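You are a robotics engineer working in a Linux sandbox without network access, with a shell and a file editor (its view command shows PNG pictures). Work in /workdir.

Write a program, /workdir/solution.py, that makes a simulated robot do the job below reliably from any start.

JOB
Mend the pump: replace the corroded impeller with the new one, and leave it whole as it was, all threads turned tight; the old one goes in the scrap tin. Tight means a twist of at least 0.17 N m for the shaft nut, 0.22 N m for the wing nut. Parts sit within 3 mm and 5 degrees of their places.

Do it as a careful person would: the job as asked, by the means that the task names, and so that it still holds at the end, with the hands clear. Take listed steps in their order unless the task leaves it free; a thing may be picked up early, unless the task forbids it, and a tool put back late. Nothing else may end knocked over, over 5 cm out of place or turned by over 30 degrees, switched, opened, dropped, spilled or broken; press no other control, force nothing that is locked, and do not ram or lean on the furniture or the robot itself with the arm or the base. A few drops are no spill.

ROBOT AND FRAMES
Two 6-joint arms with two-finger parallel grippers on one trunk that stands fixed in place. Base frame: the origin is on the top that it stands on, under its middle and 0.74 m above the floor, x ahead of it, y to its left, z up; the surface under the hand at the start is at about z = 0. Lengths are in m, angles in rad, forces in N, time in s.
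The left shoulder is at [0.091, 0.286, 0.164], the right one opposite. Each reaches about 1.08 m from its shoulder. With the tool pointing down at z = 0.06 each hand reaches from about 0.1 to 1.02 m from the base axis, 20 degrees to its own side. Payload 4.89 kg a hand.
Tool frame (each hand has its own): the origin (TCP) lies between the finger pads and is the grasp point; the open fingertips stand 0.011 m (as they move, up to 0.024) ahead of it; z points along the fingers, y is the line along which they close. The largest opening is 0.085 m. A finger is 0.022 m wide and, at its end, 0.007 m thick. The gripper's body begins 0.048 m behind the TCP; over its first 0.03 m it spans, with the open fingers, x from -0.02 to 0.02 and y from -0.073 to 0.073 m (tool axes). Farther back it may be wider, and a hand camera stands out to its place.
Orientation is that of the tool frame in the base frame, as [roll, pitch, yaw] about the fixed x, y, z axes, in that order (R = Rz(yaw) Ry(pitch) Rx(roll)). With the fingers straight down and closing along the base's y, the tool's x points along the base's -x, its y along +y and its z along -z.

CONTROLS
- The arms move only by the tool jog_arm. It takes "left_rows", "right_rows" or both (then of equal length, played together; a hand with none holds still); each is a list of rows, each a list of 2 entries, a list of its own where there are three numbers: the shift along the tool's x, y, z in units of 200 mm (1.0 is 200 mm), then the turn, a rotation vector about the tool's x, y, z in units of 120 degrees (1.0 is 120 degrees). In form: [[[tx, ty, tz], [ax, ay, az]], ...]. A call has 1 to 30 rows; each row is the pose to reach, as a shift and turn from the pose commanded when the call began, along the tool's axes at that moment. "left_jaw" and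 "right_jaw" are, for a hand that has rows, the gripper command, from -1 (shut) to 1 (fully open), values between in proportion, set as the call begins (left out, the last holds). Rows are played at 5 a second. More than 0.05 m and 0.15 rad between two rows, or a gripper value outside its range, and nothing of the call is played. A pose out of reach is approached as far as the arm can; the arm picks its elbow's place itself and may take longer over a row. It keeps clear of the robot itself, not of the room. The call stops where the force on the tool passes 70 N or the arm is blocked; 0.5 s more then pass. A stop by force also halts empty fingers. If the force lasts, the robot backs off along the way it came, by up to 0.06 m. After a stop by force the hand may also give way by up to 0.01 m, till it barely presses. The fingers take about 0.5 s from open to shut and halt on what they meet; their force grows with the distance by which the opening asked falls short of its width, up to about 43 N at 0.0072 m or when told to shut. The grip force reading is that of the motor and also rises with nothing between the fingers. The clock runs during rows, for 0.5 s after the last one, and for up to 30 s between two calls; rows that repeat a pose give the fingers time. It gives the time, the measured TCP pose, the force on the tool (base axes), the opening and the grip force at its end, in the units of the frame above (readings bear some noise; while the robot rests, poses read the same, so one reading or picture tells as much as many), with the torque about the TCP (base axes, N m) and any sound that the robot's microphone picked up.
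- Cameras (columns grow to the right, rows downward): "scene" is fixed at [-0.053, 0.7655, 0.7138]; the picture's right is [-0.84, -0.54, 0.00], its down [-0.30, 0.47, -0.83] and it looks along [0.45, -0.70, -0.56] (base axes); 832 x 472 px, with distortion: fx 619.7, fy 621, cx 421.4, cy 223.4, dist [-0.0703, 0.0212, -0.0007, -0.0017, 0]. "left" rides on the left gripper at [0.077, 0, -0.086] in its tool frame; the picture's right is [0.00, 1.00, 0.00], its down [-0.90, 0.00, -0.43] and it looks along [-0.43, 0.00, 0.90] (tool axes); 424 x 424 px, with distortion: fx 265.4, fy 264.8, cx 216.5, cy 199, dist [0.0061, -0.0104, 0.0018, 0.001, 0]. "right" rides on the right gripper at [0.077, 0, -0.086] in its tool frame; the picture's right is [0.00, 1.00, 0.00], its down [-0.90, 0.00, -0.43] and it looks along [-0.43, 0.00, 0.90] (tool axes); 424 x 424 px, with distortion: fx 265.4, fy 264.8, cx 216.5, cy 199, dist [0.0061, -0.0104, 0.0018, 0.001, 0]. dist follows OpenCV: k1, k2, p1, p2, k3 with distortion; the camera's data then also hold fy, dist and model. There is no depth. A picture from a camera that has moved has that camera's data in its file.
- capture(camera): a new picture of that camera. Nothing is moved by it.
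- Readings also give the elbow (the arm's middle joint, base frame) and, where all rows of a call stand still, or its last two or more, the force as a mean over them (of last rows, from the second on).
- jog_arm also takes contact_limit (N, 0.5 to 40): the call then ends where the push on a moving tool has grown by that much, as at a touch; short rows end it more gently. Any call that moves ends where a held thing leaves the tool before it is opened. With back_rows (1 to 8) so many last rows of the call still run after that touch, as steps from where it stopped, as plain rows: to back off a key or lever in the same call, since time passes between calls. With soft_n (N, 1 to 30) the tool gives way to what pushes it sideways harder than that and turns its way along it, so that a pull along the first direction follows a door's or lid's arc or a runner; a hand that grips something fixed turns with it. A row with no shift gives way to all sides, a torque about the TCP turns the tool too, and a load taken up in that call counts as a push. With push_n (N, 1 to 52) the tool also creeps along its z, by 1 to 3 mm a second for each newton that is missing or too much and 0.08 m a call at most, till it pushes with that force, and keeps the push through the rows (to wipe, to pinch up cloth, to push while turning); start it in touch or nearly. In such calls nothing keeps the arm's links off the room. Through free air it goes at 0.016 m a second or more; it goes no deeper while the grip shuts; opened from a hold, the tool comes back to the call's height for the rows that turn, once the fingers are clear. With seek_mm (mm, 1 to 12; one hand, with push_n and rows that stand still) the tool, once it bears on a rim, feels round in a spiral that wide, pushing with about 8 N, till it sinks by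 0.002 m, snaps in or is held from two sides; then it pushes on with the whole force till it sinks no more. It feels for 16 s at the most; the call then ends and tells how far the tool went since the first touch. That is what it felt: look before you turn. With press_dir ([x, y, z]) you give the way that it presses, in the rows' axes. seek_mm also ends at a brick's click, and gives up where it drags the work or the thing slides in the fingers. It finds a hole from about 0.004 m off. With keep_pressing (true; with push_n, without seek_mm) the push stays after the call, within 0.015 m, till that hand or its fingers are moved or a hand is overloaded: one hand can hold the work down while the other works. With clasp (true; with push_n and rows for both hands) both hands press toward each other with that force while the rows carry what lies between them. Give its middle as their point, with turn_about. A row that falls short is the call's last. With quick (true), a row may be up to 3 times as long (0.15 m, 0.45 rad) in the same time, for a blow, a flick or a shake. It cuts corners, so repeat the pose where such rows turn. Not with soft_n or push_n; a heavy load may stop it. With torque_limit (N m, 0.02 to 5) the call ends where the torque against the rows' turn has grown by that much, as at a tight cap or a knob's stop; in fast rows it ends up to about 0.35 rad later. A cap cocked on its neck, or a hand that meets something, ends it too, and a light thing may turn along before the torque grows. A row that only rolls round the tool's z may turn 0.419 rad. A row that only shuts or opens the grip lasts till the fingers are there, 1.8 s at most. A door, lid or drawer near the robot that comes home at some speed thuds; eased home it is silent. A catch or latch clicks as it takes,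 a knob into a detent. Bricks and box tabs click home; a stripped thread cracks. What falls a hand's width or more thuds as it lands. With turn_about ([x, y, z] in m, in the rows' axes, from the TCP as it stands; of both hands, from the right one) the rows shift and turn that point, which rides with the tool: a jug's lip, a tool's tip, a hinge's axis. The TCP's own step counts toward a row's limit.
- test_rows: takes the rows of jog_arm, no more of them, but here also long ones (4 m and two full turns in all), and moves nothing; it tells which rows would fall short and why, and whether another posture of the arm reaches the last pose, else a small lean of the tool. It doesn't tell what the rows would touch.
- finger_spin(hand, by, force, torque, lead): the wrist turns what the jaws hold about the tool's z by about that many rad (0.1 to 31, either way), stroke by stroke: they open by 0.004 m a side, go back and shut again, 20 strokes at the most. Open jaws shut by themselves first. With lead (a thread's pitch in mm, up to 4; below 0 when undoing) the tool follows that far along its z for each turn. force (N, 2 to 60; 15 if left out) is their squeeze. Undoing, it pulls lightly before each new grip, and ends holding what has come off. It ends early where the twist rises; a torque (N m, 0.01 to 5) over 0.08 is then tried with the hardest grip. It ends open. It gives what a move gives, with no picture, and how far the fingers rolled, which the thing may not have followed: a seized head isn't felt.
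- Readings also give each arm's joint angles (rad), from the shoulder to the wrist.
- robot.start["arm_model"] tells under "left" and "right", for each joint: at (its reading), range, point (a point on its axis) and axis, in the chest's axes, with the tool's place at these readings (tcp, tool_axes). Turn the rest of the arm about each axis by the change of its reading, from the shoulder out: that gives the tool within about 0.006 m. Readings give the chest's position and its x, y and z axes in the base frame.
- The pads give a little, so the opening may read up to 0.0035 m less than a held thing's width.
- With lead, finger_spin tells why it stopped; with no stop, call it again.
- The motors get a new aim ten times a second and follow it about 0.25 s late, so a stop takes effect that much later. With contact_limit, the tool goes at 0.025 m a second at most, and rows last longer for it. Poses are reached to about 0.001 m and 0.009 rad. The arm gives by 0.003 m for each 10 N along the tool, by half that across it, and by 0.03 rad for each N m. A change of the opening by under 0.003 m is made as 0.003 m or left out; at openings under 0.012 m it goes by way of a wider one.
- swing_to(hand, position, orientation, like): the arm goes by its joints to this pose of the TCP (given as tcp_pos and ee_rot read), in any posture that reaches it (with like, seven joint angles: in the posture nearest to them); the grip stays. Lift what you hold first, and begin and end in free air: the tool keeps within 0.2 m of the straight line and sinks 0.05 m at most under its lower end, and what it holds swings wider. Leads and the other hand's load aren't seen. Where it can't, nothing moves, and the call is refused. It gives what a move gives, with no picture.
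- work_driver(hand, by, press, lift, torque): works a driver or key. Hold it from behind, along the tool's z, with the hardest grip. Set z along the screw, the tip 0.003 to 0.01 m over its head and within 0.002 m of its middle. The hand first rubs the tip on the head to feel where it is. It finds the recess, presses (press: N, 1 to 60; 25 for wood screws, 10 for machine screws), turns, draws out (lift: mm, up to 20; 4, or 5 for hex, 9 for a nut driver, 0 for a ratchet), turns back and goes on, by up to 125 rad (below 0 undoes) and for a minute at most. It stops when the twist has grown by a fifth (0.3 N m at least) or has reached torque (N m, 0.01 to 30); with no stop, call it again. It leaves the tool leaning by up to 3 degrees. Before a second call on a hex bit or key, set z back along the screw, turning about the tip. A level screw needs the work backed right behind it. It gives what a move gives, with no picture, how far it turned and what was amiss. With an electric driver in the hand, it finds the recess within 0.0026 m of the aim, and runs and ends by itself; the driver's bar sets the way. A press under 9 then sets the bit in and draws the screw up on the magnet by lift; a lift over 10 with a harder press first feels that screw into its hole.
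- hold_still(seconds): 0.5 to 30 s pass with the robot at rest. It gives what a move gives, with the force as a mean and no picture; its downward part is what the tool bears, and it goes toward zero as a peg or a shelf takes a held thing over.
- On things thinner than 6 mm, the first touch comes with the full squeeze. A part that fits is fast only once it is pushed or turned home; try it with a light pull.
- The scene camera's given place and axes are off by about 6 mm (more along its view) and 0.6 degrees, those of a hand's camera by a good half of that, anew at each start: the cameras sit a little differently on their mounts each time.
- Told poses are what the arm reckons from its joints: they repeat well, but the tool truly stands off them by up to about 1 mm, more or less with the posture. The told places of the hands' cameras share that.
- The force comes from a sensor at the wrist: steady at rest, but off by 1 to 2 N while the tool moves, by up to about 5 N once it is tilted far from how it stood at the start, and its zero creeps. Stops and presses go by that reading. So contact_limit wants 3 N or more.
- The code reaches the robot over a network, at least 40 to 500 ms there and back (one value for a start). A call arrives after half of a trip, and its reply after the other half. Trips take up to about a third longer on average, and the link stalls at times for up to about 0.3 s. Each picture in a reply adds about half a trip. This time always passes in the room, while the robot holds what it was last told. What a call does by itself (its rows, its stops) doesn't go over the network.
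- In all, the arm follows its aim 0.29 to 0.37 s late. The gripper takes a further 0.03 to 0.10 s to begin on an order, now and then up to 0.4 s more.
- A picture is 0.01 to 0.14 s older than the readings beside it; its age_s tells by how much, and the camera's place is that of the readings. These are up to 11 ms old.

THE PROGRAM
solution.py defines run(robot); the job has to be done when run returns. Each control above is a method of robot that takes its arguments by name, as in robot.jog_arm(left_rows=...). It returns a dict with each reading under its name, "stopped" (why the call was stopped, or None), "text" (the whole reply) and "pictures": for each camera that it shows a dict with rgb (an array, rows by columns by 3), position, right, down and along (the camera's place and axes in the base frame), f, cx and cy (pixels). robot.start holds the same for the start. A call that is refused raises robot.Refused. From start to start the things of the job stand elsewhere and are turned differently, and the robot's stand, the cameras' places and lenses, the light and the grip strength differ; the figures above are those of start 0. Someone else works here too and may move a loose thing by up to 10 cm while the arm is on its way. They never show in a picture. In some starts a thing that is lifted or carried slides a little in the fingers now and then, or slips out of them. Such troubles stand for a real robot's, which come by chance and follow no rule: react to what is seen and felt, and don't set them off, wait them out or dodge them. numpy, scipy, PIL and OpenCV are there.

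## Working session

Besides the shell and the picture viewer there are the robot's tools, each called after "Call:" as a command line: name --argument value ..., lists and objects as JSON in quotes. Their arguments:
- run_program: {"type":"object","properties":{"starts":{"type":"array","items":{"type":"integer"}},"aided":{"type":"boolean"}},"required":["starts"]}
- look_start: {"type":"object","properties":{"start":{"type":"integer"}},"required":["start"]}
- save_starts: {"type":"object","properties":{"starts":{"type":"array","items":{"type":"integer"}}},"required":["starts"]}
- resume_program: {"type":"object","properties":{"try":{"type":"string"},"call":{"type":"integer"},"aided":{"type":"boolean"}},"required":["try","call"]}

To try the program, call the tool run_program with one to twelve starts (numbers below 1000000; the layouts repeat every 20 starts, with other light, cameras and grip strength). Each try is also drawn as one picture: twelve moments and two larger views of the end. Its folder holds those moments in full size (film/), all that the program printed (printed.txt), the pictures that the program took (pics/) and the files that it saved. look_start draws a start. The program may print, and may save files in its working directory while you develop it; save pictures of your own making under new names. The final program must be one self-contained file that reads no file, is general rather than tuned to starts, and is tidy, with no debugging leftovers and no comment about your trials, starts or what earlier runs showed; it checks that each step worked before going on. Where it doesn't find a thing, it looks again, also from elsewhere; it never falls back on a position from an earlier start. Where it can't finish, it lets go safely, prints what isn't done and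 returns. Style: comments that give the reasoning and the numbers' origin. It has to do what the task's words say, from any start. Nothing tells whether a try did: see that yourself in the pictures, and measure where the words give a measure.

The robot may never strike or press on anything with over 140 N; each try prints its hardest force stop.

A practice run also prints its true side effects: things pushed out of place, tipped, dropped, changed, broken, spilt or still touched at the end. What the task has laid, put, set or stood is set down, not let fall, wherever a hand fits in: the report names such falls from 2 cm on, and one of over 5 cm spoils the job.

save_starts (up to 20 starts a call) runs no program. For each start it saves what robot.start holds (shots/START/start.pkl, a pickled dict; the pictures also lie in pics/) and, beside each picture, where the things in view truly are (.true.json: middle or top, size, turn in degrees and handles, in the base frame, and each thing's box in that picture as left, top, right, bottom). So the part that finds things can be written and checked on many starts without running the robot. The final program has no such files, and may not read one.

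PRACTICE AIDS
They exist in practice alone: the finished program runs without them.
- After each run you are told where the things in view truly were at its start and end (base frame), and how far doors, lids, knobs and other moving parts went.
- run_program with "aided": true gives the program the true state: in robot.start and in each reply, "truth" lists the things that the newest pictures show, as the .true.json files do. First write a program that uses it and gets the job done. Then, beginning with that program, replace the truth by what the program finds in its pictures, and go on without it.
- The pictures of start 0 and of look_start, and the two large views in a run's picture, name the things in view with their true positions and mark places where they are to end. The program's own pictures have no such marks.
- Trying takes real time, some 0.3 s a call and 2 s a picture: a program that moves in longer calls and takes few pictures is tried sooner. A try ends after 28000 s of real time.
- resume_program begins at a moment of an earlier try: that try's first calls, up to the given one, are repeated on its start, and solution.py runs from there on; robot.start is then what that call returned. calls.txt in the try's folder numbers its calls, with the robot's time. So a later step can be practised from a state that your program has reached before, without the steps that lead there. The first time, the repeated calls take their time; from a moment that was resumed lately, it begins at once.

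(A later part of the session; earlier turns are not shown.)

```bash
cd /workdir; cat src/d_bench.py src/e_arm.py src/z_debug.py
```

```text
# ------------------------------------------------------------------------- room on the bench

def bench_pixels(view):
    """Where a picture shows bare bench: wide, smooth stretches of its brown. The leaflet's paper
    can turn brownish in warm light, but is paler and cut up by print."""
    soft = cv2.GaussianBlur(view.image, (0, 0), 1.0) + 10
    red, green, blue = np.moveaxis(soft, -1, 0)
    warmth = 1 - blue / red
    brown = (warmth > 0.1) & (red > green) & (green > blue) & (red > 65)
    if brown.any():
        brown &= warmth > 0.6 * np.median(warmth[brown])
    slope = np.hypot(cv2.Sobel(soft, -1, 1, 0), cv2.Sobel(soft, -1, 0, 1)) / (8 * soft)
    plain = (brown & (slope.mean(-1) < 0.035)).astype(np.uint8)
    plain = cv2.morphologyEx(plain, cv2.MORPH_OPEN, np.ones((5, 5), np.uint8))
    _, labels, stats, _ = cv2.connectedComponentsWithStats(plain, connectivity=4)
    return (labels > 0) & (stats[labels, cv2.CC_STAT_AREA] > 3000)


class Bench:
    """How high things stand on the bench. Space through which a picture shows bare bench is
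    empty; what is never seen through counts as solid."""

    CELL, LAYER, LAYERS = 0.01, 0.02, 15  # nothing on the bench is taller than these 0.3 m
    CORNER = np.array([-0.2, -0.55, 0.0])

    def __init__(self, views, pump, loose):
        """loose lists things that may be moved, and are therefore left out of the map."""
        cells = np.moveaxis(np.mgrid[:105, :130, :self.LAYERS], 0, -1)
        points = self.CORNER + cells * [self.CELL, self.CELL, self.LAYER]
        empty = np.zeros(cells.shape[:3], bool)
        for view in views:
            pixels = view.project(points)
            seen = view.sees(points, pixels)
            col, row = np.round(pixels[seen]).astype(int).T
            empty[seen] |= bench_pixels(view)[row, col]
        standing = ~np.maximum.accumulate(empty, -1)
        # Only the pump is seen from enough sides to make out what overhangs, as its spout does.
        # Its body ends under 0.17 m; the parts on it are no fixtures.
        solid = np.where(apart(points, pump) < 0.125, ~empty & (points[..., 2] < 0.17), standing)
        solid = np.maximum.accumulate(solid[..., ::-1], -1)[..., ::-1]
        self.spots = points[:, :, 0]
        for thing in loose:
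            solid[apart(self.spots, thing.place) < thing.kind.radius + self.CELL] = False
        self.free = np.stack([distance_transform_edt(~solid[..., k]) * self.CELL
                              for k in range(self.LAYERS)], -1) - self.CELL / 2

    def gap(self, columns, posts):
        """The least level distance from upright cylinders (x, y, foot, radius; the last axis but
        one lists those of one body) to the map and to posts (x, y, top, radius)."""
        foot = columns[..., 2] - 0.012  # to pass over a thing, leave a finger's breadth
        layer = np.maximum(foot // self.LAYER, 0)
        cell = np.moveaxis((columns[..., :2] - self.CORNER[:2]) / self.CELL, -1, 0)
        gap = map_coordinates(self.free, [*cell, layer], order=1, mode="nearest")
        gap[layer >= self.LAYERS] = 1.0
        for post in posts:
            gap = np.where(foot < post[2], np.minimum(gap, apart(columns, post) - post[3]), gap)
        return (gap - columns[..., 3]).min(-1)


# ------------------------------------------------------------------------------------ motion

class Arm:
    """Drives one arm to poses given in the base frame. A pose of the hand is a place, a yaw and
    a lean about the line along which the fingers close."""

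    def __init__(self, robot, side):
        self.robot, self.side = robot, side
        self.hand = 1 if side == "left" else -1  # the arms are mirror images
        self.base = at_height(robot.start["arm_model"][side]["point"][0], 0.0)
        self.read(robot.start)
        self.take_measured_pose()
        # The camera is kept in the tool frame, so that eye and hand share one reckoning.
        camera = robot.start["pictures"][side]
        self.eye = (camera["position"] - self.tcp) @ self.axes
        self.eye_axes = self.axes.T @ np.transpose([camera[k] for k in ("right", "down", "along")])

    def read(self, reply):
        self.tcp, angles, self.force, torque, self.joints = (
            np.array(reply[f"{self.side}_{name}"], float)
            for name in ("tcp_pos", "ee_rot", "ft_force", "wrist_torque", "joint angles"))
        self.axes = Rotation.from_euler("xyz", angles).as_matrix()
        self.twist, self.opening = torque[2], reply[f"{self.side}_gripper_width"]

    def take_measured_pose(self):
        """Rows count from the commanded pose (origin), which a stop sets to the measured one. The
        wrist's joint tells which full turn the yaw is in."""
        self.aim, self.origin, self.origin_axes, self.settled = self.tcp, self.tcp, self.axes, 0
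        rough = self.hand * (self.joints[6] - self.joints[0])
        self.yaw = rough + wrap(yaw_of(self.axes) - rough)
        lean = np.arcsin(self.axes[:, 2] @ heading(self.yaw))
        self.lean = lean if abs(lean) > 0.03 else 0.0

    def settle(self):
        """After a stop under load, the origin is known to a millimetre or two only. Readings in
        free air show where it is; their running mean averages out the joints' sticking."""
        self.settled += 1
        self.origin = self.origin + (self.tcp - self.origin) / self.settled
        turn = Rotation.from_matrix(self.axes @ self.origin_axes.T).as_rotvec()
        self.origin_axes = rot(turn / self.settled) @ self.origin_axes

    def polar(self, place):
        offset = place - self.base
        return np.arctan2(offset[..., 1], offset[..., 0]), apart(place, self.base)

    def plane(self, place):
        """The direction of the arm with its wrist over this place, which is also the yaw in the
        middle of the wrist's range. The wrist stands 0.133 m beside the plane of the arm."""
        bearing, radius = self.polar(place)
        return bearing + self.hand * np.arcsin(0.133 / np.maximum(radius, 0.134))

    def path(self, place, yaw, lean, step=0.04, turn=0.14):
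        """Poses from the last one on. The wrist swings round the arm's base, so that it never
        passes close to it, nor is the arm turned further than at either end. The default step
        and turn stay just under what a row may do."""
        start, end = (np.array([*self.polar(wrist_of(*pose)), pose[0][2], *pose[1:]])
                      for pose in ((self.aim, self.yaw, self.lean), (place, yaw, lean)))
        change = end - start
        length = np.linalg.norm(change[:3] * [max(start[1], end[1]), 1, 1])
        length += WRIST * np.hypot(change[3] * max(abs(lean), abs(self.lean)), change[4])
        count = int(max(length / step, np.hypot(*change[3:]) / turn)) + 1
        return [(self.base + radius * heading(bearing) + WRIST * np.sin(lean) * heading(yaw)
                 + z * UP, yaw, lean)
                for bearing, radius, z, yaw, lean in np.linspace(start, end, count + 1)[1:]]

    def rows(self, poses):
        rows, turn = [], np.zeros(3)
        for place, yaw, lean in poses:
            short = Rotation.from_matrix(self.origin_axes.T @ hand_axes(yaw, lean)).as_rotvec()
            long = short - 2 * PI * unit(short + 1e-12)  # the same turn, past half a circle
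            turn = min(short, long, key=lambda vector: np.linalg.norm(vector - turn))
            shift = (place - self.origin) @ self.origin_axes
            rows.append([(shift / 0.2).tolist(), (turn / np.radians(120)).tolist()])
        return {f"{self.side}_rows": rows}

    def play(self, poses, opening=None, **options):
        """Goes through the poses, five a second; returns why it stopped short, or None."""
        if opening is not None:
            options[f"{self.side}_jaw"] = min(2 * opening / FULLY_OPEN - 1, 1.0)
        for first in range(0, len(poses), 30):
            batch = poses[first:first + 30]
            reply = self.robot.jog_arm(**self.rows(batch), **options)
            self.read(reply)
            if reply["stopped"] or "out of reach" in reply["text"]:
                self.take_measured_pose()
                return reply["stopped"] or "a pose is out of reach"
            self.aim, self.yaw, self.lean = batch[-1]
            self.origin, self.origin_axes = self.aim, hand_axes(self.yaw, self.lean)
        return None

    def move(self, place=None, yaw=None, lean=None, step=0.04, turn=0.14, wait=0, **options):
        """Moves the hand, after wait rows for the fingers; what is left out stays as it is.
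        Returns whether a contact or torque limit ended the move."""
        now = (self.aim, self.yaw, self.lean)
        goal = [old if new is None else new for old, new in zip(now, (place, yaw, lean))]
        poses = self.path(*goal, step, turn)
        stop = self.play([now] * wait + poses + poses[-1:], **options)
        if stop and "asked" not in stop:  # only the limits that were asked for are no mishap
            raise Setback(stop)
        return bool(stop)

    def glide(self, *pose, **options):
        """A move that ends in free air."""
        if self.move(*pose, **options):
            raise Setback("the hand met something on its way")
        self.settle()

    def rise(self, height, **options):
        self.glide(self.aim + height * UP, **options)

    def grip(self, opening):
        self.move(wait=1, opening=opening)

    def stroke(self, place, yaw, opening, turn=0.43, **options):
        """Sets the fingers, then rolls the hand; by default as fast as the wrist may."""
        return self.move(place, yaw, turn=turn, wait=2, opening=opening, quick=True, **options)


# ======================================================================= development logging
import pickle, os, traceback, sys
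_log = open('log.txt', 'w'); _S = {'n': 0, 'truth': {}, 'all': [], 'depth': 0, 't': 0, 'job': None, 'pic': None}
np.set_printoptions(precision=4, suppress=True, linewidth=250)
def _p(*a): print(' '.join(str(x) for x in a), file=_log, flush=True)
def _fmt(a):
    if isinstance(a, Thing): return '<%s %s %.3f>' % (a.name, np.round(a.place, 4), a.yaw)
    if isinstance(a, (float, np.floating)): return '%.4f' % a
    if isinstance(a, np.ndarray): return str(np.round(a, 4))
    if isinstance(a, (list, tuple)): return '[%d]' % len(a) if len(a) > 4 or (a and isinstance(a[0], View)) else '(' + ', '.join(map(_fmt, a)) + ')'
    return str(a)[:60]
def _true(thing, near):
    names = {'cover': 'pump cover'}; nm = names.get(thing.name, 'wing nut' if thing.kind is WING_NUT else thing.name)
    out = []
    for t in _S['all']:
        if t['name'] != nm: continue
        c = np.array(t.get('centre', t.get('top')), float)
        if thing.kind is COVER: c = c - 0.014 * heading(np.radians(t['yaw'] + 90))
        c[2] = t['foot_top_z'][0] if 'foot_top_z' in t else 0
        out.append((np.linalg.norm(c - near), c, t))
    return min(out, key=lambda o: o[0])[1:] if out else (None, None)
_REPLAY = None
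_tape = []; _rec = open('tape.pkl', 'wb')
def _read_tape(path):
    out = []
    with open(path, 'rb') as fh:
        while True:
            try: out.append(pickle.load(fh))
            except EOFError: return out
class _Robot:
    def __init__(s, r):
        s.r, s.start, s.Refused = r, r.start, r.Refused
        if _REPLAY:
            t = _read_tape('/workdir/runs/%s/tape.pkl' % _REPLAY[0]); s.start = t[0][1]; _tape.extend(t[1:_REPLAY[1] + 1])
        pickle.dump(('start', {**s.start, 'pictures': {c: {k: v for k, v in p.items() if k != 'rgb'} for c, p in s.start['pictures'].items()}}), _rec)
    def __getattr__(s, f):
        def call(**kw):
            if _S['n'] < len(_tape):
                g, rep = _tape[_S['n']]; rep = dict(rep)
                assert g == f, ('replay differs', _S['n'], g, f)
                if f == 'capture': rep['pictures'] = {'left': {**rep['pictures']['left'], 'rgb': cv2.imdecode(rep['pictures']['left']['rgb'], 1)}}
            else: rep = getattr(s.r, f)(**kw)
            keep = dict(rep)
            if f == 'capture': keep['pictures'] = {'left': {**rep['pictures']['left'], 'rgb': cv2.imencode('.png', rep['pictures']['left']['rgb'])[1]}}
            pickle.dump((f, keep), _rec); _rec.flush()
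            _S['n'] += 1; _S['t'] = rep.get('t', _S['t'])
            if rep.get('truth'): _S['all'] = rep['truth']
            side = 'right' if 'right_rows' in kw else 'left'
            if f == 'capture':
                job = _S['job']; pic = keep['pictures']['left']; _S['pic'] = _S['n']
                st = {k: getattr(job.arm, k) for k in ('tcp', 'axes', 'opening', 'eye', 'eye_axes')}
                pickle.dump({'pic': pic, 'truth': rep.get('truth'), 'arm': st, 'mount': job.mount, 'held': job.held and job.held.name, 'hold': job.hold, 'stack': [fr.name for fr in traceback.extract_stack()][-9:]}, open('%03d.pkl' % _S['n'], 'wb'))
                _p('#%d t=%.1f capture' % (_S['n'], _S['t']), 'm-c', np.round((job.arm.tcp - job.arm.aim) * 1000, 1))
            elif f == 'jog_arm':
                ex = [l for l in rep['text'].split('\n') if not l.startswith(('t:', 'left_', 'right_', 'chest', 'right joints', 'left joints', 'stops so', 'stopped', 'head'))]
                job = _S['job']; tr = ''
                if job.held and side == 'left':
                    tcp = np.array(rep['left_tcp_pos']); R = Rotation.from_euler('xyz', rep['left_ee_rot']).as_matrix()
                    c, t = _true(job.held, tcp)
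                    if c is not None: tr = 'TRUE-IN-HAND %s tilt %s yaw %.0f' % (np.round((c - tcp) @ R * 1000, 1), t.get('tilt'), wrap(t['yaw'] - np.degrees(yaw_of(R)), 360))
                elif _S.get('watch') and side == 'left':
                    c, t = _true(_S['watch'], _S['watch'].place)
                    if c is not None: tr = 'TRUE-NUT z %.3f yaw %.0f' % (c[2], t['yaw'])
                _p('#%d t=%.1f %s r%d' % (_S['n'], _S['t'], side[0], len(kw[side + '_rows'])), {k.replace(side + '_', ''): (round(v, 2) if isinstance(v, float) else v) for k, v in kw.items() if 'rows' not in k},
                   np.array(rep[side + '_tcp_pos']), 'y%.3f' % yaw_of(Rotation.from_euler('xyz', rep[side + '_ee_rot']).as_matrix()), 'F', np.array(rep[side + '_ft_force']), 'Tz', rep[side + '_wrist_torque'][2], 'w', rep[side + '_gripper_width'], 'g', rep[side + '_grip_force'],
                   ('STOP ' + rep['stopped'][11:70]) if rep['stopped'] else '', ('TEXT %s' % ex) if ex else '', tr)
            else: _p('#%d %s' % (_S['n'], f), rep['text'][:200])
            return rep
        return call
_agree = agreement
def agreement(*a):
    r = _agree(*a)
    if sys._getframe(1).f_code.co_name in ('refine', 'measure_pump'): _S['agree'] = max(r, _S.get('agree', 0))
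    return r
def _wrap(name):
    f = getattr(Job, name)
    def g(self, *a, **k):
        _S['job'] = self
        quiet = name in ('see', 'free_spot', 'pulled_free', 'travel')
        if not quiet: _p('>', name, *map(_fmt, a))
        before = a[0].place.copy() if name == 'see' else None
        if name == 'see': _S['agree'] = 0
        _S['depth'] += 1
        if name in ('tighten', 'run_down', 'unscrew'): _S['watch'] = a[0]
        elif name in ('confirm', 'lay_down', 'pick_up'): _S['watch'] = None
        try: r = f(self, *a, **k)
        except Exception as e: _p('!! %s: %s' % (type(e).__name__, e)); raise
        finally: _S['depth'] -= 1
        if name == 'see':
            c, t = _true(a[0], a[0].place)
            _p('SEE', a[0].name, r, 'pic', _S['pic'], 'agree %.2f' % _S['agree'], np.round(a[0].place, 4), '%.3f' % a[0].yaw, 'moved', np.round((a[0].place - before)[:2] * 1000, 1), '' if c is None else 'err %s dyaw %.1f tilt %s' % (np.round((a[0].place - c) * 1000, 1), wrap(np.degrees(a[0].yaw) - t['yaw'], 30 if a[0].kind is COVER else 90), t.get('tilt')))
        elif name == 'measure_pump': _p('PUMP', self.pump, '%.4f' % self.pump_yaw, np.round(self.mount * 1000, 1), 'agree %.2f' % _S['agree'])
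        elif name in ('free_spot', 'pulled_free'): _p('=', name, _fmt(r))
        return r
    g.__name__ = name; setattr(Job, name, g)
for _n in [n for n, v in vars(Job).items() if callable(v) and not isinstance(v, staticmethod) and n not in ('__init__', 'look', 'look_from', 'posts', 'room', 'roomiest', 'stroke_ends', 'note_hold', 'follow_hold', 'mating_turn', 'clear_height', 'pose_to_leave', 'widest_swing', 'take')]: _wrap(_n)
_run = run
def run(robot):
    try: _run(_Robot(robot))
    except Exception: _p(traceback.format_exc()); print(traceback.format_exc()[-600:])
    print('t', _S['t'], 'calls', _S['n'])
```

```bash
cd /workdir; sed -n 1,330p src/f_job.py
```

```text
# --------------------------------------------------------------------------------------- job

# Camera stations (x, y, yaw) that show the bench in reach from several sides, high over it all.
SURVEY = [(0.38, 0.12, 0.0), (0.38, 0.12, PI / 2), (0.36, -0.2, PI / 2), (0.36, -0.2, 0.0),
          (0.38, 0.0, -PI / 2), (0.36, -0.15, -PI), (0.22, 0.08, -PI), (0.22, 0.08, -PI / 2),
          (0.22, 0.08, PI / 2)]
SURVEY_HEIGHT = 0.46
SURVEY_MIDDLE, SURVEY_HALF = np.array([0.3, 0.1, 0.0]), 0.5

# The hand as upright cylinders (x, y, z of the foot in the tool frame, radius): linkage, knuckles,
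# body and camera.
HAND = [(0, 0.04, -0.02, 0.022), (0, -0.04, -0.02, 0.022), (0, 0.05, -0.048, 0.025),
        (0, -0.05, -0.048, 0.025), (0, 0, -0.048, 0.042), (0.077, 0, -0.06, 0.035)]
ROLL = 2.95       # the wrist rolls 3.05 either way
NEAREST = 0.26    # with the wrist nearer its base, the arm can't fold down to the bench
HOVER = 0.05      # over the grip: the part shows between the fingers, which clear all parts
SEEN = 0.35       # the agreement from which a thing counts as seen,
STILL_THERE = 0.2  # and that which will do just where it is expected
PULL = 0.003      # aiming this much too high pulls on a nut with up to 10 N
TRIES = 6

# Tries to get a part over its studs or shaft, which leave it about 1 mm of play:
# (mm along the tool's x, mm along its y, turns in units of the part's own play).
NUDGES = [(0, 0, 0), (0.9, 0, 0), (-0.9, 0, 0), (0, 0.8, 0), (0, -0.8, 0), (0, 0, 1), (0, 0, -1),
          (1.2, 1.0, 0), (-1.2, -1.0, 0), (1.2, -1.0, 0), (-1.2, 1.0, 0), (2, 0, 0), (-2, 0, 0)]


class Job:
    def __init__(self, robot):
        self.robot, self.arm = robot, Arm(robot, "left")
        self.mount = np.zeros(7)
        self.pump = self.pump_yaw = self.tin = self.bench = self.swing = None
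        self.things = []
        self.fixtures = []  # posts (x, y, top, radius) that the map of the bench lacks
        self.held = self.hold = None  # the thing in the fingers, and its pose in the tool frame
        self.to_do = ["finding the things"]

    # ---- looking

    def look(self):
        return View(self.robot.capture(camera="left")["pictures"]["left"], self.arm, self.mount)

    def look_from(self, place, yaw):
        self.arm.glide(place, yaw, 0.0, step=0.07, turn=0.3, quick=True, opening=FULLY_OPEN)
        return self.look()

    def survey(self, turn=0.0):
        self.arm.glide(at_height(self.arm.aim, SURVEY_HEIGHT))
        return [self.look_from(np.array([x, y, SURVEY_HEIGHT]), yaw + turn) for x, y, yaw in SURVEY]

    def measure_pump(self, survey):
        """Finds the pump, and learns from it how the camera sits on the hand: an error of the
        mount shifts the pump to opposite sides in pictures from opposite yaws."""
        rough, _ = search(survey, COVER.outline, SURVEY_MIDDLE + COVER.seat * UP, SURVEY_HALF,
                          coarse=2.5)
        if agreement(survey, COVER.outline, np.eye(3), rough) < 0.05:
            raise Setback("the pump is nowhere to be seen")
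        self.arm.glide(at_height(rough, SURVEY_HEIGHT), step=0.07, quick=True)
        close = [self.look_from(at_height(rough, 0.25), self.arm.plane(rough) + turn)
                 for turn in (2.35, 0.8, -0.8, -2.35)]
        apparent = [search([view], COVER.outline, rough, 0.02)[0][:2] for view in close]
        system = np.vstack([np.c_[np.eye(2), -view.tool[:2, :2]] for view in close])
        start = np.linalg.lstsq(system, np.concatenate(apparent), rcond=None)[0]
        shift = close[0].told_axes.T @ close[0].tool[:, :2] @ start[2:]

        def pose(x, view):
            view.correct(x[3:])
            return rot_z(x[2]), at_height(x, COVER.seat)

        views = survey + close
        spread = [0.002, 0.002, 0.05] + [0.003] * 3 + [0.006] * 3 + [0.004]
        x = fit(views, COVER.outline, pose, [*start[:2], 0, *shift, 0, 0, 0, 0], spread,
                (5, 4, 3, 2))
        for view in views:
            pose(x, view)
        x[2] = max(np.arange(-PI / 3, PI / 3, 0.015),
                   key=lambda yaw: agreement(close, STUDS, rot_z(yaw), at_height(x, COVER.seat)))
        edges = np.vstack([COVER.outline, STUDS])
        x = fit(views, edges, pose, x, spread)
        for view in views:
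            axes, place = pose(x, view)
        if agreement(close, edges, axes, place) < SEEN:
            raise Setback("the pump is not where it seemed to be")
        self.pump, self.pump_yaw, self.mount = at_height(place, 0.0), x[2], x[3:]
        return close

    def see(self, thing, views, half=0.012):
        """Looks for the thing, upright, within half of where it was, and notes where it is."""
        kind, z = thing.kind, thing.place[2]
        taken = [(other.place, other.kind.radius) for other in self.things
                 if other not in (thing, self.held, self.tin) and not other.on_pump]
        taken = taken + [(self.pump, 0.06)] if half > 0.05 else ()
        yaws = np.arange(0, kind.period, 0.06) if kind is TIN else (thing.yaw,)
        best = search(views, kind.outline, thing.place, half, yaws, taken=taken)

        def pose(x, _=None):
            return rot_z(x[2]), at_height(x, z)

        def refine(place, yaw):
            x = fit(views, kind.outline, pose, [*place[:2], yaw], [0.002, 0.002, 0.03], (3, 2))
            if len(kind.marks):
                x[2] = max(thing.yaw + np.arange(-0.5, 0.5, 0.02) * kind.period,
                           key=lambda turn: agreement(views, kind.marks, *pose([*x[:2], turn])))
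            x = fit(views, kind.edges, pose, x, [0.002, 0.002, 0.05], (2, 1.5, 1.5))
            return agreement(views, kind.edges, *pose(x)), *x

        # A search by the outline alone may take the rim of a foot for that of a top.
        score, *x = max(refine(*best), refine(thing.place, thing.yaw))
        if score < (SEEN if half > 0.006 else STILL_THERE):
            return False
        thing.place, thing.yaw = at_height(x, z), x[2] if kind.period else thing.yaw
        return True

    def find(self, thing):
        """Looks for a thing that is not where it was: round that place, then all over."""
        arm, views = self.arm, []
        thing.place = at_height(thing.place, 0.0)
        bearing, radius = arm.polar(thing.place)
        over = arm.base + np.clip(radius, 0.3, 0.7) * heading(min(bearing, self.swing - 0.4))
        for turn in (0.0, 1.6, -1.6):
            yaw = arm.plane(over) + turn
            z = self.clear_height([(over, yaw, 0.0)], FULLY_OPEN, 0.2)
            self.travel(at_height(over, z), yaw, opening=None if self.held else FULLY_OPEN)
            views.append(self.look())
            if len(views) > 1 and self.see(thing, views, 0.16):
                return
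        thing.place = SURVEY_MIDDLE
        if self.held or not self.see(thing, self.survey(), SURVEY_HALF):
            raise GiveUp(f"the {thing.name} is nowhere to be seen")

    def take_stock(self):
        """Finds the pump, the tin and the new impeller, and maps the bench."""
        survey, trouble = [], None
        for turn in (0.0, 0.3, 0.6):
            survey += self.survey(turn)
            self.things = []
            try:
                close = self.measure_pump(survey)
                for name, kind in (("scrap tin", TIN), ("new impeller", IMPELLER)):
                    thing = Thing(name, kind, SURVEY_MIDDLE)
                    if not self.see(thing, survey, SURVEY_HALF):
                        raise Setback(f"the {name} is nowhere to be seen")
                    self.things.append(thing)
                self.bench = Bench(survey + close, self.pump, self.things)
                return self.things
            except Setback as setback:
                trouble = setback
        raise GiveUp(trouble)

    # ---- keeping clear

    def posts(self, spare=None):
        """The fixtures, the things and the places kept for them, as (x, y, top, radius)."""
        return self.fixtures + [
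            (*place[:2], place[2] + thing.kind.height, thing.kind.radius)
            for thing in self.things if thing not in (spare, self.held)
            for place in (thing.place, thing.berth) if place is not None]

    def room(self, poses, opening, spare=None):
        """The gap round the hand, its load and the wrist at each of the poses."""
        shape = HAND + [(0, side * (opening / 2 + 0.004), fingertip(opening), 0.012)
                        for side in (1, -1)]
        if self.held:
            shape.append((*self.hold[1], self.held.kind.radius))
        shape, bodies = np.array(shape), []
        for place, yaw, lean in poses:
            axes = hand_axes(yaw, lean)
            wrist = wrist_of(place, yaw, lean)
            # The wrist's other joints lie 0.1 m back along the arm and 0.13 m to its left.
            joints = np.array([[0, 0, -0.06], [-0.1, 0, -0.06], [-0.1, 0.13, -0.06]])
            joints = wrist + joints @ rot_z(self.arm.plane(wrist)).T
            bodies.append(np.r_[np.c_[place + shape[:, :3] @ axes.T, shape[:, 3]],
                                np.c_[joints, [0.05, 0.055, 0.06]]])
        return self.bench.gap(np.array(bodies), self.posts(spare))

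    def clear_height(self, poses, opening, z):
        """The least height from z up at which all the poses have room."""
        while z < 0.39 and self.room([(at_height(place, z), *turn) for place, *turn in poses],
                                     opening).min() < 0.01:
            z += 0.02
        return z

    def travel(self, place, yaw, lean=0.0, opening=None):
        """Up, across at the lowest height that has room all the way, and down."""
        arm = self.arm
        z = self.clear_height(arm.path(place, yaw, lean, step=0.015),
                              max(opening or 0, arm.opening), max(arm.aim[2], place[2]))
        pace = {} if self.held else {"turn": 0.3, "quick": True}
        if z > arm.aim[2] + 0.001:
            arm.glide(at_height(arm.aim, z))
        arm.glide(at_height(place, z), yaw, lean, opening=opening, **pace)
        if z > place[2] + 0.001:
            arm.glide(place)

    def roomiest(self, poses, opening, spare=None):
        """Of the poses in reach, the one with the most room; where there is plenty, the one that
        leans and turns least. Returns the pose and its room."""
        arm, reachable = self.arm, []
        for place, yaw, lean in poses:
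            wrist = wrist_of(place, yaw, lean)
            plane = arm.plane(wrist)
            if apart(wrist, arm.base) > NEAREST and abs(yaw - plane) < ROLL and plane < self.swing:
                reachable.append((place, yaw, lean))
        if not reachable:
            return None, -np.inf
        room = self.room(reachable, opening, spare)
        _, yaws, leans = zip(*reachable)
        score = np.minimum(room, 0.04) - 0.15 * np.abs(leans) - 0.002 * np.abs(yaws - arm.yaw)
        return reachable[score.argmax()], room[score.argmax()]

    def pose_to_leave(self, place, spare=None):
        """The hand's best pose for setting the held thing down at this place."""
        lean = self.arm.lean
        poses = [(place - hand_axes(yaw, lean) @ self.hold[1], yaw, lean)
                 for yaw in self.arm.yaw + np.arange(-24, 25) * PI / 12]
        pose, _ = self.roomiest(poses, self.held.kind.opening, spare)
        if pose is None:
            raise Setback(f"the place for the {self.held.name} is out of reach")
        return pose

    def widest_swing(self, studs):
        """How far left the arm may turn before its shoulder, a cap of 0.065 m radius that stands
        0.15 m to the right of the arm's plane, comes within 0.015 m of the pump."""
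        planes = np.arange(-1.0, 0.9, 0.01)
        caps = self.arm.base + 0.15 * np.array([heading(plane - PI / 2) for plane in planes])
        gaps = [apart(caps, stud) - WING_NUT.radius for stud in studs]
        gap = np.min(gaps + [apart(caps, self.pump) - 0.062], 0) - 0.065
        return min(planes[gap < 0.015], default=planes[-1])

    def free_spot(self, thing):
        """A place for the thing on bare bench, near the pump but with room round it, where the
        upright hand can set it down and take it again. The map errs on the safe side, so on a
        crowded bench the barest margin will do."""
        arm, kind, spots = self.arm, thing.kind, self.bench.spots.reshape(-1, 3)
        reach = apart(spots, arm.base)
        gap = self.bench.gap(np.c_[spots, np.full(len(spots), kind.radius)][:, None],
                             self.posts(thing))
        usable = ((reach > NEAREST + 0.03) & (reach < 0.8) & (arm.plane(spots) < self.swing)
                  & (spots[:, 0] > 0))
        cramped = spots[:, 0] < arm.base[0] + 0.12  # between the arms' bases
        # Room to spare, also up to the limits of reach, lets it be taken even if someone moves it.
        # The nuts need it most: the larger parts keep the hand's room free by their own size.
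        spare = np.min([gap, reach - NEAREST, (self.swing - arm.plane(spots)) * reach + 0.04], 0)
        wanted = 0.1 if kind in THREADS else 0.03
        cost = apart(spots, self.pump) - 8 * np.minimum(spare, wanted) + 0.3 * cramped
        for margin in (0.012, 0.006, 0.0):
            fitting = usable & (gap > margin + 0.003)
            for spot in spots[fitting][np.argsort(cost[fitting])]:
                poses = [(spot + kind.grip * UP, yaw, 0.0) for yaw in np.arange(-PI, PI, PI / 6)]
                if self.roomiest(poses, kind.opening, thing)[1] > margin:
                    return spot
        raise GiveUp(f"there is no room for the {thing.name}")

    # ---- taking and leaving

    @staticmethod
    def grip_place(thing, yaw=0.0, lean=0.0):
        """Where the TCP grips a thing. A leaning finger's corner dips, and so is kept higher."""
        tip = fingertip(thing.kind.width)
        return (thing.place + (thing.kind.grip - tip + 0.011 * abs(lean)) * UP
                - tip * hand_axes(yaw, lean)[:, 2])

    def grasp(self, thing, yaw, lean=0.0):
        """From over the thing, feels its way down, shuts the fingers and sees that they have it."""
        arm, place = self.arm, self.grip_place(thing, yaw, lean)
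        arm.glide(at_height(place, arm.aim[2]), yaw, lean)
        arm.glide(place, step=0.005, contact_limit=6)
        arm.grip(0.0)
        if abs(arm.opening - thing.kind.width) > 0.004 or not self.see(thing, [self.look()], 0.005):
            raise Setback(f"the fingers did not close on the {thing.name}")

    def note_hold(self, thing):
        """The fingers centre what they hold along the line on which they close."""
        arm, self.held = self.arm, thing
        self.hold = arm.axes.T @ rot_z(thing.yaw), (thing.place - arm.tcp) @ arm.axes * [1, 0, 1]

    def follow_hold(self):
        """Notes where the held thing is now."""
        self.held.place = self.arm.tcp + self.arm.axes @ self.hold[1]
        self.held.yaw = yaw_of(self.arm.axes @ self.hold[0])

    def check_hold(self):
        """Measures how the thing sits in the fingers. One picture can't tell a slide along them
        from one across, so after more than a slight one the thing has to be taken anew."""
        thing, was = self.held, self.hold[1]
        self.follow_hold()
        seen = self.see(thing, [self.look()], 0.006)
        self.note_hold(thing)
        if not seen or np.linalg.norm(self.hold[1] - was) > 0.0015:
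            raise Setback(f"the {thing.name} has slid in the fingers")

    def let_go(self):
        self.follow_hold()
        opening, self.held = self.held.kind.opening, None
        self.arm.grip(opening)
        self.arm.rise(HOVER, step=0.015)

    def pick_up(self, thing):
        """Takes a thing from the bench. It is looked at last from just over it, since it may have
        been moved while the hand was on its way."""
        arm, kind = self.arm, thing.kind
        step = PI if kind is WING_NUT else PI / 12
        for _ in range(TRIES):
            # The wrist must have the range to turn the thing back as it sat.
            yaws = [yaw for yaw in thing.yaw + step * np.arange(-3 * PI // step, 3 * PI // step)
                    if abs(self.mating_turn(thing, yaw)) < ROLL - 0.3]
            poses = [(self.grip_place(thing, yaw, lean), yaw, lean)
                     for yaw in yaws for lean in (0.0, 0.3, -0.3, 0.6, -0.6)]
            pose, _ = self.roomiest(poses, kind.opening, thing)
            if pose is None:
                raise GiveUp(f"the {thing.name} is out of reach")
            place, yaw, lean = pose
            self.travel(place + HOVER * UP, yaw, lean, kind.opening)
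            was, was_yaw = thing.place, thing.yaw
            if not self.see(thing, [self.look()]):
                self.find(thing)
            elif apart(was, thing.place) < 0.006 and abs(thing.yaw - was_yaw) < 0.1:
                self.grasp(thing, yaw + thing.yaw - was_yaw, lean)
                self.note_hold(thing)
                arm.rise(HOVER, step=0.015)
                return
        raise Setback(f"the {thing.name} does not stay in its place")

    def set_down(self, place, floor):
        """Lowers the held thing till it rests, and lets go. The last 12 mm are slow, since it may
        have slid that far down the fingers."""
        arm, thing = self.arm, self.held
        if not arm.move(place + 0.012 * UP, step=0.005, contact_limit=4):
            arm.move(place - 0.008 * UP, step=0.0015, contact_limit=3)
        if not -0.006 < arm.tcp[2] - place[2] < 0.012:
```

```bash
cd /workdir; sed -n 330,640p src/f_job.py; cat dev/x_drop.py
```

```text
        if not -0.006 < arm.tcp[2] - place[2] < 0.012:
            raise Setback(f"the {thing.name} found no level place to rest")
        self.let_go()
        thing.place = at_height(thing.place, floor)
        if not self.see(thing, [self.look()]):
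            self.find(thing)

    def lay_down(self):
        """Sets the held thing down on the bench; a place where that fails is not tried again."""
        thing = self.held
        spot = self.free_spot(thing) if thing.berth is None else thing.berth
        thing.berth = None
        try:
            place, yaw, lean = self.pose_to_leave(spot)
            self.travel(place + HOVER * UP, yaw, lean)
            self.set_down(place, 0.0)
        except Setback:
            self.fixtures.append((*spot[:2], 0.0, thing.kind.radius))
            raise

    def scrap(self, thing):
        """Sets the held impeller down in the middle of the tin, wherever that is by now."""
        tin = self.tin
        for _ in range(TRIES):
            was = tin.place
            place, yaw, lean = self.pose_to_leave(was + TIN_FLOOR * UP, tin)
            self.travel(place + 2 * HOVER * UP, yaw, lean)
            if not self.see(tin, [self.look()], 0.13):
                self.find(tin)
            elif apart(was, tin.place) < 0.01:
                place = place + tin.place - was
                self.arm.glide(place + HOVER * UP)
                self.set_down(place, TIN_FLOOR)
                self.arm.rise(HOVER)
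                if self.see(tin, [self.look()]) and apart(thing.place, tin.place) < 0.025:
                    return
                break
        raise Setback(f"the {thing.name} does not lie in the tin")

    # ---- at the pump

    def hover_at_pump(self, thing, yaw):
        """Goes over a part on the pump, and sees how it is turned."""
        self.travel(self.grip_place(thing) + HOVER * UP, yaw, opening=thing.kind.opening)
        if not self.see(thing, [self.look()], 0.005):
            raise Setback(f"the {thing.name} is not to be seen on the pump")

    def mating_turn(self, thing, yaw):
        """For a hand that has the thing at this yaw: how far from the middle of its range the
        wrist rolls to turn the thing as it sat."""
        turn = yaw + thing.seat_yaw - thing.yaw - self.arm.plane(thing.seat)
        return wrap(turn, thing.kind.fits)

    def stroke_ends(self, nut):
        """The yaws between which a nut is turned, about the middle of the wrist's range."""
        plane, stroke = self.arm.plane(nut.seat), THREADS[nut.kind].stroke
        return plane - stroke / 2, plane + stroke / 2

    def pulled_free(self, height):
        """With the hand aiming PULL over this height: has the nut come along? Its thread, if it
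        is on it, holds the hand back."""
        return self.arm.tcp[2] > height + 0.6 * PULL and self.arm.force[2] > -3

    def unscrew(self, nut):
        """Turns a nut off its thread, and ends holding it clear of it."""
        arm, kind, thread = self.arm, nut.kind, THREADS[nut.kind]
        low, high = self.stroke_ends(nut)
        self.hover_at_pump(nut, low)
        nut.place = at_height(nut.seat, nut.place[2])
        self.grasp(nut, low + wrap(nut.yaw - low, PI) if kind.period else low)
        for _ in range(round(2 * thread.start / thread.lead)):
            risen = nut.place[2] - kind.seat + thread.pitch * (high - arm.yaw) / (2 * PI)
            nut.place, nut.yaw = nut.seat + min(risen, thread.start) * UP, high
            place, near_end = self.grip_place(nut), risen > thread.start / 2
            arm.stroke(place + near_end * PULL * UP, high, 0.0)
            if near_end and self.pulled_free(place[2]):
                self.held, self.hold = nut, (arm.axes.T @ rot_z(high), kind.grip * UP)
                if not arm.move(place + 0.012 * UP, step=0.002, contact_limit=5):
                    arm.glide(place + (HOVER - thread.start) * UP, step=0.01)
                    return
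                self.held = None
            arm.stroke(place, low, kind.opening)
            arm.settle()
        raise Setback(f"the {nut.name} does not come off")

    def lift_out(self, thing):
        """Lifts a loose part straight out of the pump."""
        yaw = self.arm.plane(thing.seat)
        self.hover_at_pump(thing, yaw)
        if thing.kind is IMPELLER:  # its square bore shows how the shaft stands
            thing.seat_yaw = thing.yaw
        self.grasp(thing, yaw)
        self.note_hold(thing)
        self.arm.rise(thing.kind.entry + 0.008, step=0.004, contact_limit=15)

    def insert(self, thing, rest=0.0, yaw=None):
        """Lowers the held part over its studs or shaft till its foot is rest over the seat. Unless
        a yaw is given, it goes in turned as it was."""
        arm, kind = self.arm, thing.kind

        def pose(along, across, turns):
            self.follow_hold()
            mating = arm.plane(thing.seat) + self.mating_turn(thing, yaw_of(arm.axes))
            turned = (mating if yaw is None else yaw) + turns * kind.play
            offset = np.array([along, across, 0]) / 1000 - self.hold[1]
            return thing.seat + hand_axes(turned) @ offset, turned

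        place, turned = pose(0, 0, 0)
        self.travel(place + (kind.entry + 0.025) * UP, turned)
        self.check_hold()
        for nudge in NUDGES:
            if nudge[2] and not kind.play:
                continue
            place, turned = pose(*nudge)
            over = place + (kind.entry + 0.004) * UP
            arm.glide(over, turned, step=0.01)
            arm.move(place + (rest - 0.005) * UP, step=0.0015, contact_limit=4)
            if arm.tcp[2] < place[2] + rest + 0.002:
                return
            arm.glide(over, step=0.005)
        raise Setback(f"the {thing.name} does not go in")

    def start_nut(self, nut):
        """Gets the held nut onto its thread, by one stroke under a light push."""
        arm, thread = self.arm, THREADS[nut.kind]
        low, high = self.stroke_ends(nut)
        self.insert(nut, thread.start, high)
        rest = arm.tcp
        for _ in range(3):
            arm.move(rest - (thread.lead + 0.0012) * UP, low, turn=0.2, quick=True)
            height = arm.tcp[2]
            arm.move(at_height(rest, height + PULL + 0.001), step=0.001)
            if not self.pulled_free(height + 0.001):
                nut.place, nut.yaw = nut.seat + (thread.start - thread.lead) * UP, low
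                self.held = None
                arm.move(at_height(rest, height), wait=1, opening=nut.kind.opening)
                return
            arm.move(rest + 0.004 * UP, high, turn=0.3, quick=True)
            arm.move(rest, step=0.002)
        raise Setback(f"the {nut.name} does not take its thread")

    def run_down(self, nut):
        """Turns a started nut till it meets its seat. A fast stroke would stop too late there."""
        arm, kind, thread = self.arm, nut.kind, THREADS[nut.kind]
        low, high = self.stroke_ends(nut)
        for _ in range(round(1.5 * thread.start / thread.lead)):
            arm.stroke(nut.place + thread.grip * UP, high, kind.opening)
            arm.settle()
            nut.place = nut.seat + max(nut.place[2] - kind.seat - thread.lead, 0.0) * UP
            near_seat = nut.place[2] - kind.seat < 0.0006
            met = arm.stroke(nut.place + thread.grip * UP, low, 0.0, 0.14 if near_seat else 0.43,
                             torque_limit=0.15 if near_seat else 0.25)
            nut.yaw = arm.yaw
            if near_seat and (met or arm.twist > 0.15):
                nut.place = nut.seat
                arm.grip(kind.opening)
                arm.glide(self.grip_place(nut) + HOVER * UP, step=0.015)
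                return
        raise Setback(f"the {nut.name} does not reach its seat")

    def tighten(self, nut):
        """Turns a seated nut on in small steps, feeling the twist at rest. Fingers that slip round
        a wing nut's hub come up against its wings; the round shaft nut slips for good, and then
        has all that the grip can give."""
        arm, kind, thread = self.arm, nut.kind, THREADS[nut.kind]
        first = arm.plane(nut.seat) + ROLL - 0.2
        self.hover_at_pump(nut, first - (first - nut.yaw) % PI)
        nut.place = nut.seat
        self.grasp(nut, first - (first - nut.yaw) % PI if kind.period else arm.yaw)
        twists = [0.0, 0.0]
        while arm.yaw > first - 2 * ROLL + 0.3 and np.mean(twists[-2:]) < thread.aim:
            if not kind.period and max(twists[:-14] + [0.0]) > thread.tight:
                break  # a further radian would have brought the twist to its aim
            arm.move(yaw=arm.yaw - 0.07)
            twists.append(arm.twist)
        nut.yaw = arm.yaw
        arm.grip(kind.opening)
        arm.glide(nut.seat + (kind.grip + HOVER) * UP, step=0.015)
        if np.mean(sorted(twists)[-2:]) < thread.enough:
            raise Setback(f"the {nut.name} does not get tight")
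        self.confirm(nut)

    def confirm(self, thing):
        """Checks that a part that was let go sits where it belongs, within the job's 3 mm."""
        thing.place = thing.seat
        if not self.see(thing, [self.look()], 0.005) or apart(thing.place, thing.seat) > 0.003:
            raise Setback(f"the {thing.name} does not sit right")

    # ---- the steps; each can begin from wherever a setback has left its thing

    def take(self, thing):
        if not thing.on_pump:
            self.pick_up(thing)
        elif thing.kind in THREADS:
            self.unscrew(thing)
        else:
            self.lift_out(thing)

    def take_off(self, thing):
        if thing.on_pump:
            self.take(thing)
            self.lay_down()

    def throw_out(self, thing):
        self.take(thing)
        self.scrap(thing)

    def put_on(self, thing):
        self.take(thing)
        if self.arm.lean:  # taken with a leaning hand: stand it where it can be taken upright
            self.lay_down()
            self.pick_up(thing)
        if thing.kind in THREADS:
            self.start_nut(thing)
            self.run_down(thing)
        else:
            self.insert(thing)
            self.let_go()
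        self.confirm(thing)

    def recover(self, thing):
        """Gets the hand empty and clear after a setback, and finds what it has lost."""
        arm = self.arm
        if self.held and arm.opening > thing.kind.width / 2:
            arm.rise(HOVER, step=0.005, contact_limit=15)
            self.lay_down()
            return
        lost = self.held
        if lost:
            self.follow_hold()
            self.held = None
        arm.grip(max(thing.kind.opening, arm.opening))
        arm.rise(HOVER, step=0.015)
        if lost:
            self.find(thing)

    def persist(self, step, thing):
        trouble = None
        for _ in range(TRIES):
            try:
                if trouble:
                    self.recover(thing)
                return step(thing)
            except Setback as setback:
                trouble = setback
        raise GiveUp(trouble)

    def prepare(self):
        """Moves the right arm out of the way, finds the things and keeps places on the bench for
        the parts, the largest first. Returns the parts in the order in which they come off, the
        corroded impeller and the new one."""
        other = Arm(self.robot, "right")
        other.glide(at_height(other.aim, 0.5))
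        aside = other.base + 0.42 * heading(-2.18) + 0.5 * UP
        other.glide(aside, other.plane(aside), step=0.09, turn=0.3, quick=True)
        self.tin, new = self.take_stock()

        def seated(name, kind, place):
            seat = at_height(place, kind.seat)
            return Thing(name, kind, seat, self.pump_yaw, seat, self.pump_yaw)

        studs = [self.pump + STUD_CIRCLE * heading(self.pump_yaw + third) for third in THIRDS]
        parts = [seated(f"wing nut {k + 1}", WING_NUT, stud) for k, stud in enumerate(studs)]
        parts += [seated(kind.name, kind, self.pump) for kind in (COVER, DIFFUSER, SHAFT_NUT)]
        old = seated("corroded impeller", IMPELLER, self.pump)
        self.things = parts + [old, new, self.tin]
        # The studs' ends, and the right arm with the berth that the robot gives it.
        self.fixtures = [(*self.pump[:2], 0.175, 0.08), (*other.base[:2], 1.0, 0.15)]
        self.swing = self.widest_swing(studs)
        for part in sorted(parts, key=lambda part: -part.kind.radius):
            part.berth = self.free_spot(part)
        return parts, old, new

    def mend(self):
        parts, old, new = self.prepare()
        *wing_nuts, cover, diffuser, shaft_nut = parts
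        # All three wing nuts are run down before any is tightened, so that the cover stays level.
        steps = ([(self.take_off, part) for part in parts]
                 + [(self.throw_out, old), (self.put_on, new), (self.put_on, shaft_nut),
                    (self.tighten, shaft_nut), (self.put_on, diffuser), (self.put_on, cover)]
                 + [(step, nut) for step in (self.put_on, self.tighten) for nut in wing_nuts])
        self.to_do = [f"{step.__name__.replace('_', ' ')} the {thing.name}" for step, thing in steps]
        for step, thing in steps:
            new.seat, new.seat_yaw = old.seat, old.seat_yaw
            self.persist(step, thing)
            self.to_do.pop(0)

    def stand_back(self):
        """Leaves the hand empty and well over the pump."""
        for _ in range(TRIES):
            try:
                if self.held:
                    self.recover(self.held)
                self.arm.grip(max(self.arm.opening, WING_NUT.opening))
                self.arm.glide(at_height(self.arm.aim, max(self.arm.aim[2], 0.36)))
                return
            except (GiveUp, Setback, self.robot.Refused) as trouble:
                print("While standing back:", trouble)


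def run(robot):
    job = Job(robot)
    try:
        job.mend()
        print("The pump is mended.")
    except (GiveUp, Setback, robot.Refused) as trouble:
        print(f"Stopped: {trouble}. Not done: {'; '.join(job.to_do)}.")
    job.stand_back()

# ---- experiment: let parts fall at random moments of their carries, and record how they land
class Dropped(Exception): pass
_D = {'left': None}
_play = Arm.play
def play(self, poses, opening=None, **options):
    job = _S['job']
    if _D['left'] is not None and job and job.held and self.side == 'left' and opening is None and self.tcp[2] > 0.05:
        if _D['left'] < len(poses):
            k = _D['left']; _D['left'] = None
            if k: _play(self, poses[:k], **options)
            _D['at'] = self.tcp.copy(); kind = job.held.kind
            _play(self, (poses[k:k + 3] if poses[k][0][2] >= self.aim[2] - 0.001 else [(self.aim, self.yaw, self.lean)]), min(kind.width + 0.025, 0.085))
            raise Dropped
        _D['left'] -= len(poses)
    return _play(self, poses, opening, **options)
Arm.play = play
def after(job, thing):
    arm = job.arm; job.held = None; at = _D['at']
    arm.glide(at_height(arm.aim, max(arm.aim[2], 0.3)), opening=FULLY_OPEN)
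    c = None; pics = []
    def looks(p, z):
        bearing, radius = arm.polar(p); over = arm.base + np.clip(radius, 0.3, 0.7) * heading(min(bearing, job.swing - 0.4))
        for turn in (0.0, 1.6, -1.6):
            yaw = arm.plane(over) + turn
            job.travel(at_height(over, job.clear_height([(over, yaw, 0.0)], FULLY_OPEN, z)), yaw, opening=FULLY_OPEN)
            job.look(); pics.append(_S['pic'])
            for t in _S['all']:
                if t['name'].replace('pump ', '') == thing.name.rstrip(' 123') and all(apart(t['centre'], o.place) > 0.012 or abs(t['centre'][2] - o.place[2]) > 0.03 for o in job.things if o is not thing and o.kind is thing.kind and o.name[:4] == thing.name[:4]): found[:] = [t]
    found = []
    looks(at, 0.3)
    if found: looks(np.array(found[0]['centre']), 0.18)
    t = found[0] if found else None
    _p('DROP', thing.name, 'from', np.round(at, 3), 'rel', np.round(at - job.pump, 3)[:2], 'pics', pics, t and (t['centre'], 'tilt', t.get('tilt'), 'yaw', t['yaw'], t.get('foot_top_z')))
    if not t: thing.place = np.array([5.0, 5, 0]); return False
    c = np.array(t['centre'], float)
    if thing.kind is COVER: c = c - 0.014 * heading(np.radians(t['yaw'] + 90))
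    ok = t.get('tilt', 0) < 3 and abs(t['foot_top_z'][0]) < 0.002
    thing.place = at_height(c, 0.0 if ok else t['foot_top_z'][0]); thing.yaw = np.radians(t['yaw']); thing.berth = None
    return ok
def mend(job):
    parts, old, new = job.prepare(); rng = np.random.default_rng(int(job.arm.eye[0] * 1e7) + int(job.pump[0] * 1e6))
    new.seat, new.seat_yaw = old.seat, old.seat_yaw
    good = []
    for thing in parts + [old]:
        _D['left'] = int(rng.integers(0, 32)) if thing.kind in THREADS or thing is old else None
        try:
            job.throw_out(thing) if thing is old else job.take_off(thing)
            good.append(thing)
        except Dropped:
            if after(job, thing): good.append(thing)
            elif thing.kind is not WING_NUT and thing.place[2] > 0.1: break
        except (Setback, GiveUp) as e: _D['left'] = None; job.recover(thing)
        _D['left'] = None
    for thing in [new] + [t for t in good[::-1] if t is not old]:
        for _ in range(2):
            _D['left'] = int(rng.integers(3, 34))
            try:
                job.pick_up(thing); job.travel(thing.seat + (thing.kind.grip + thing.kind.entry + 0.025) * UP, job.arm.plane(thing.seat)); job.lay_down()
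            except Dropped:
                if not after(job, thing): break
            except (Setback, GiveUp) as e:
                _D['left'] = None
                try: job.recover(thing)
                except (Setback, GiveUp): pass
                break
    _D['left'] = None
Job.mend = mend
```

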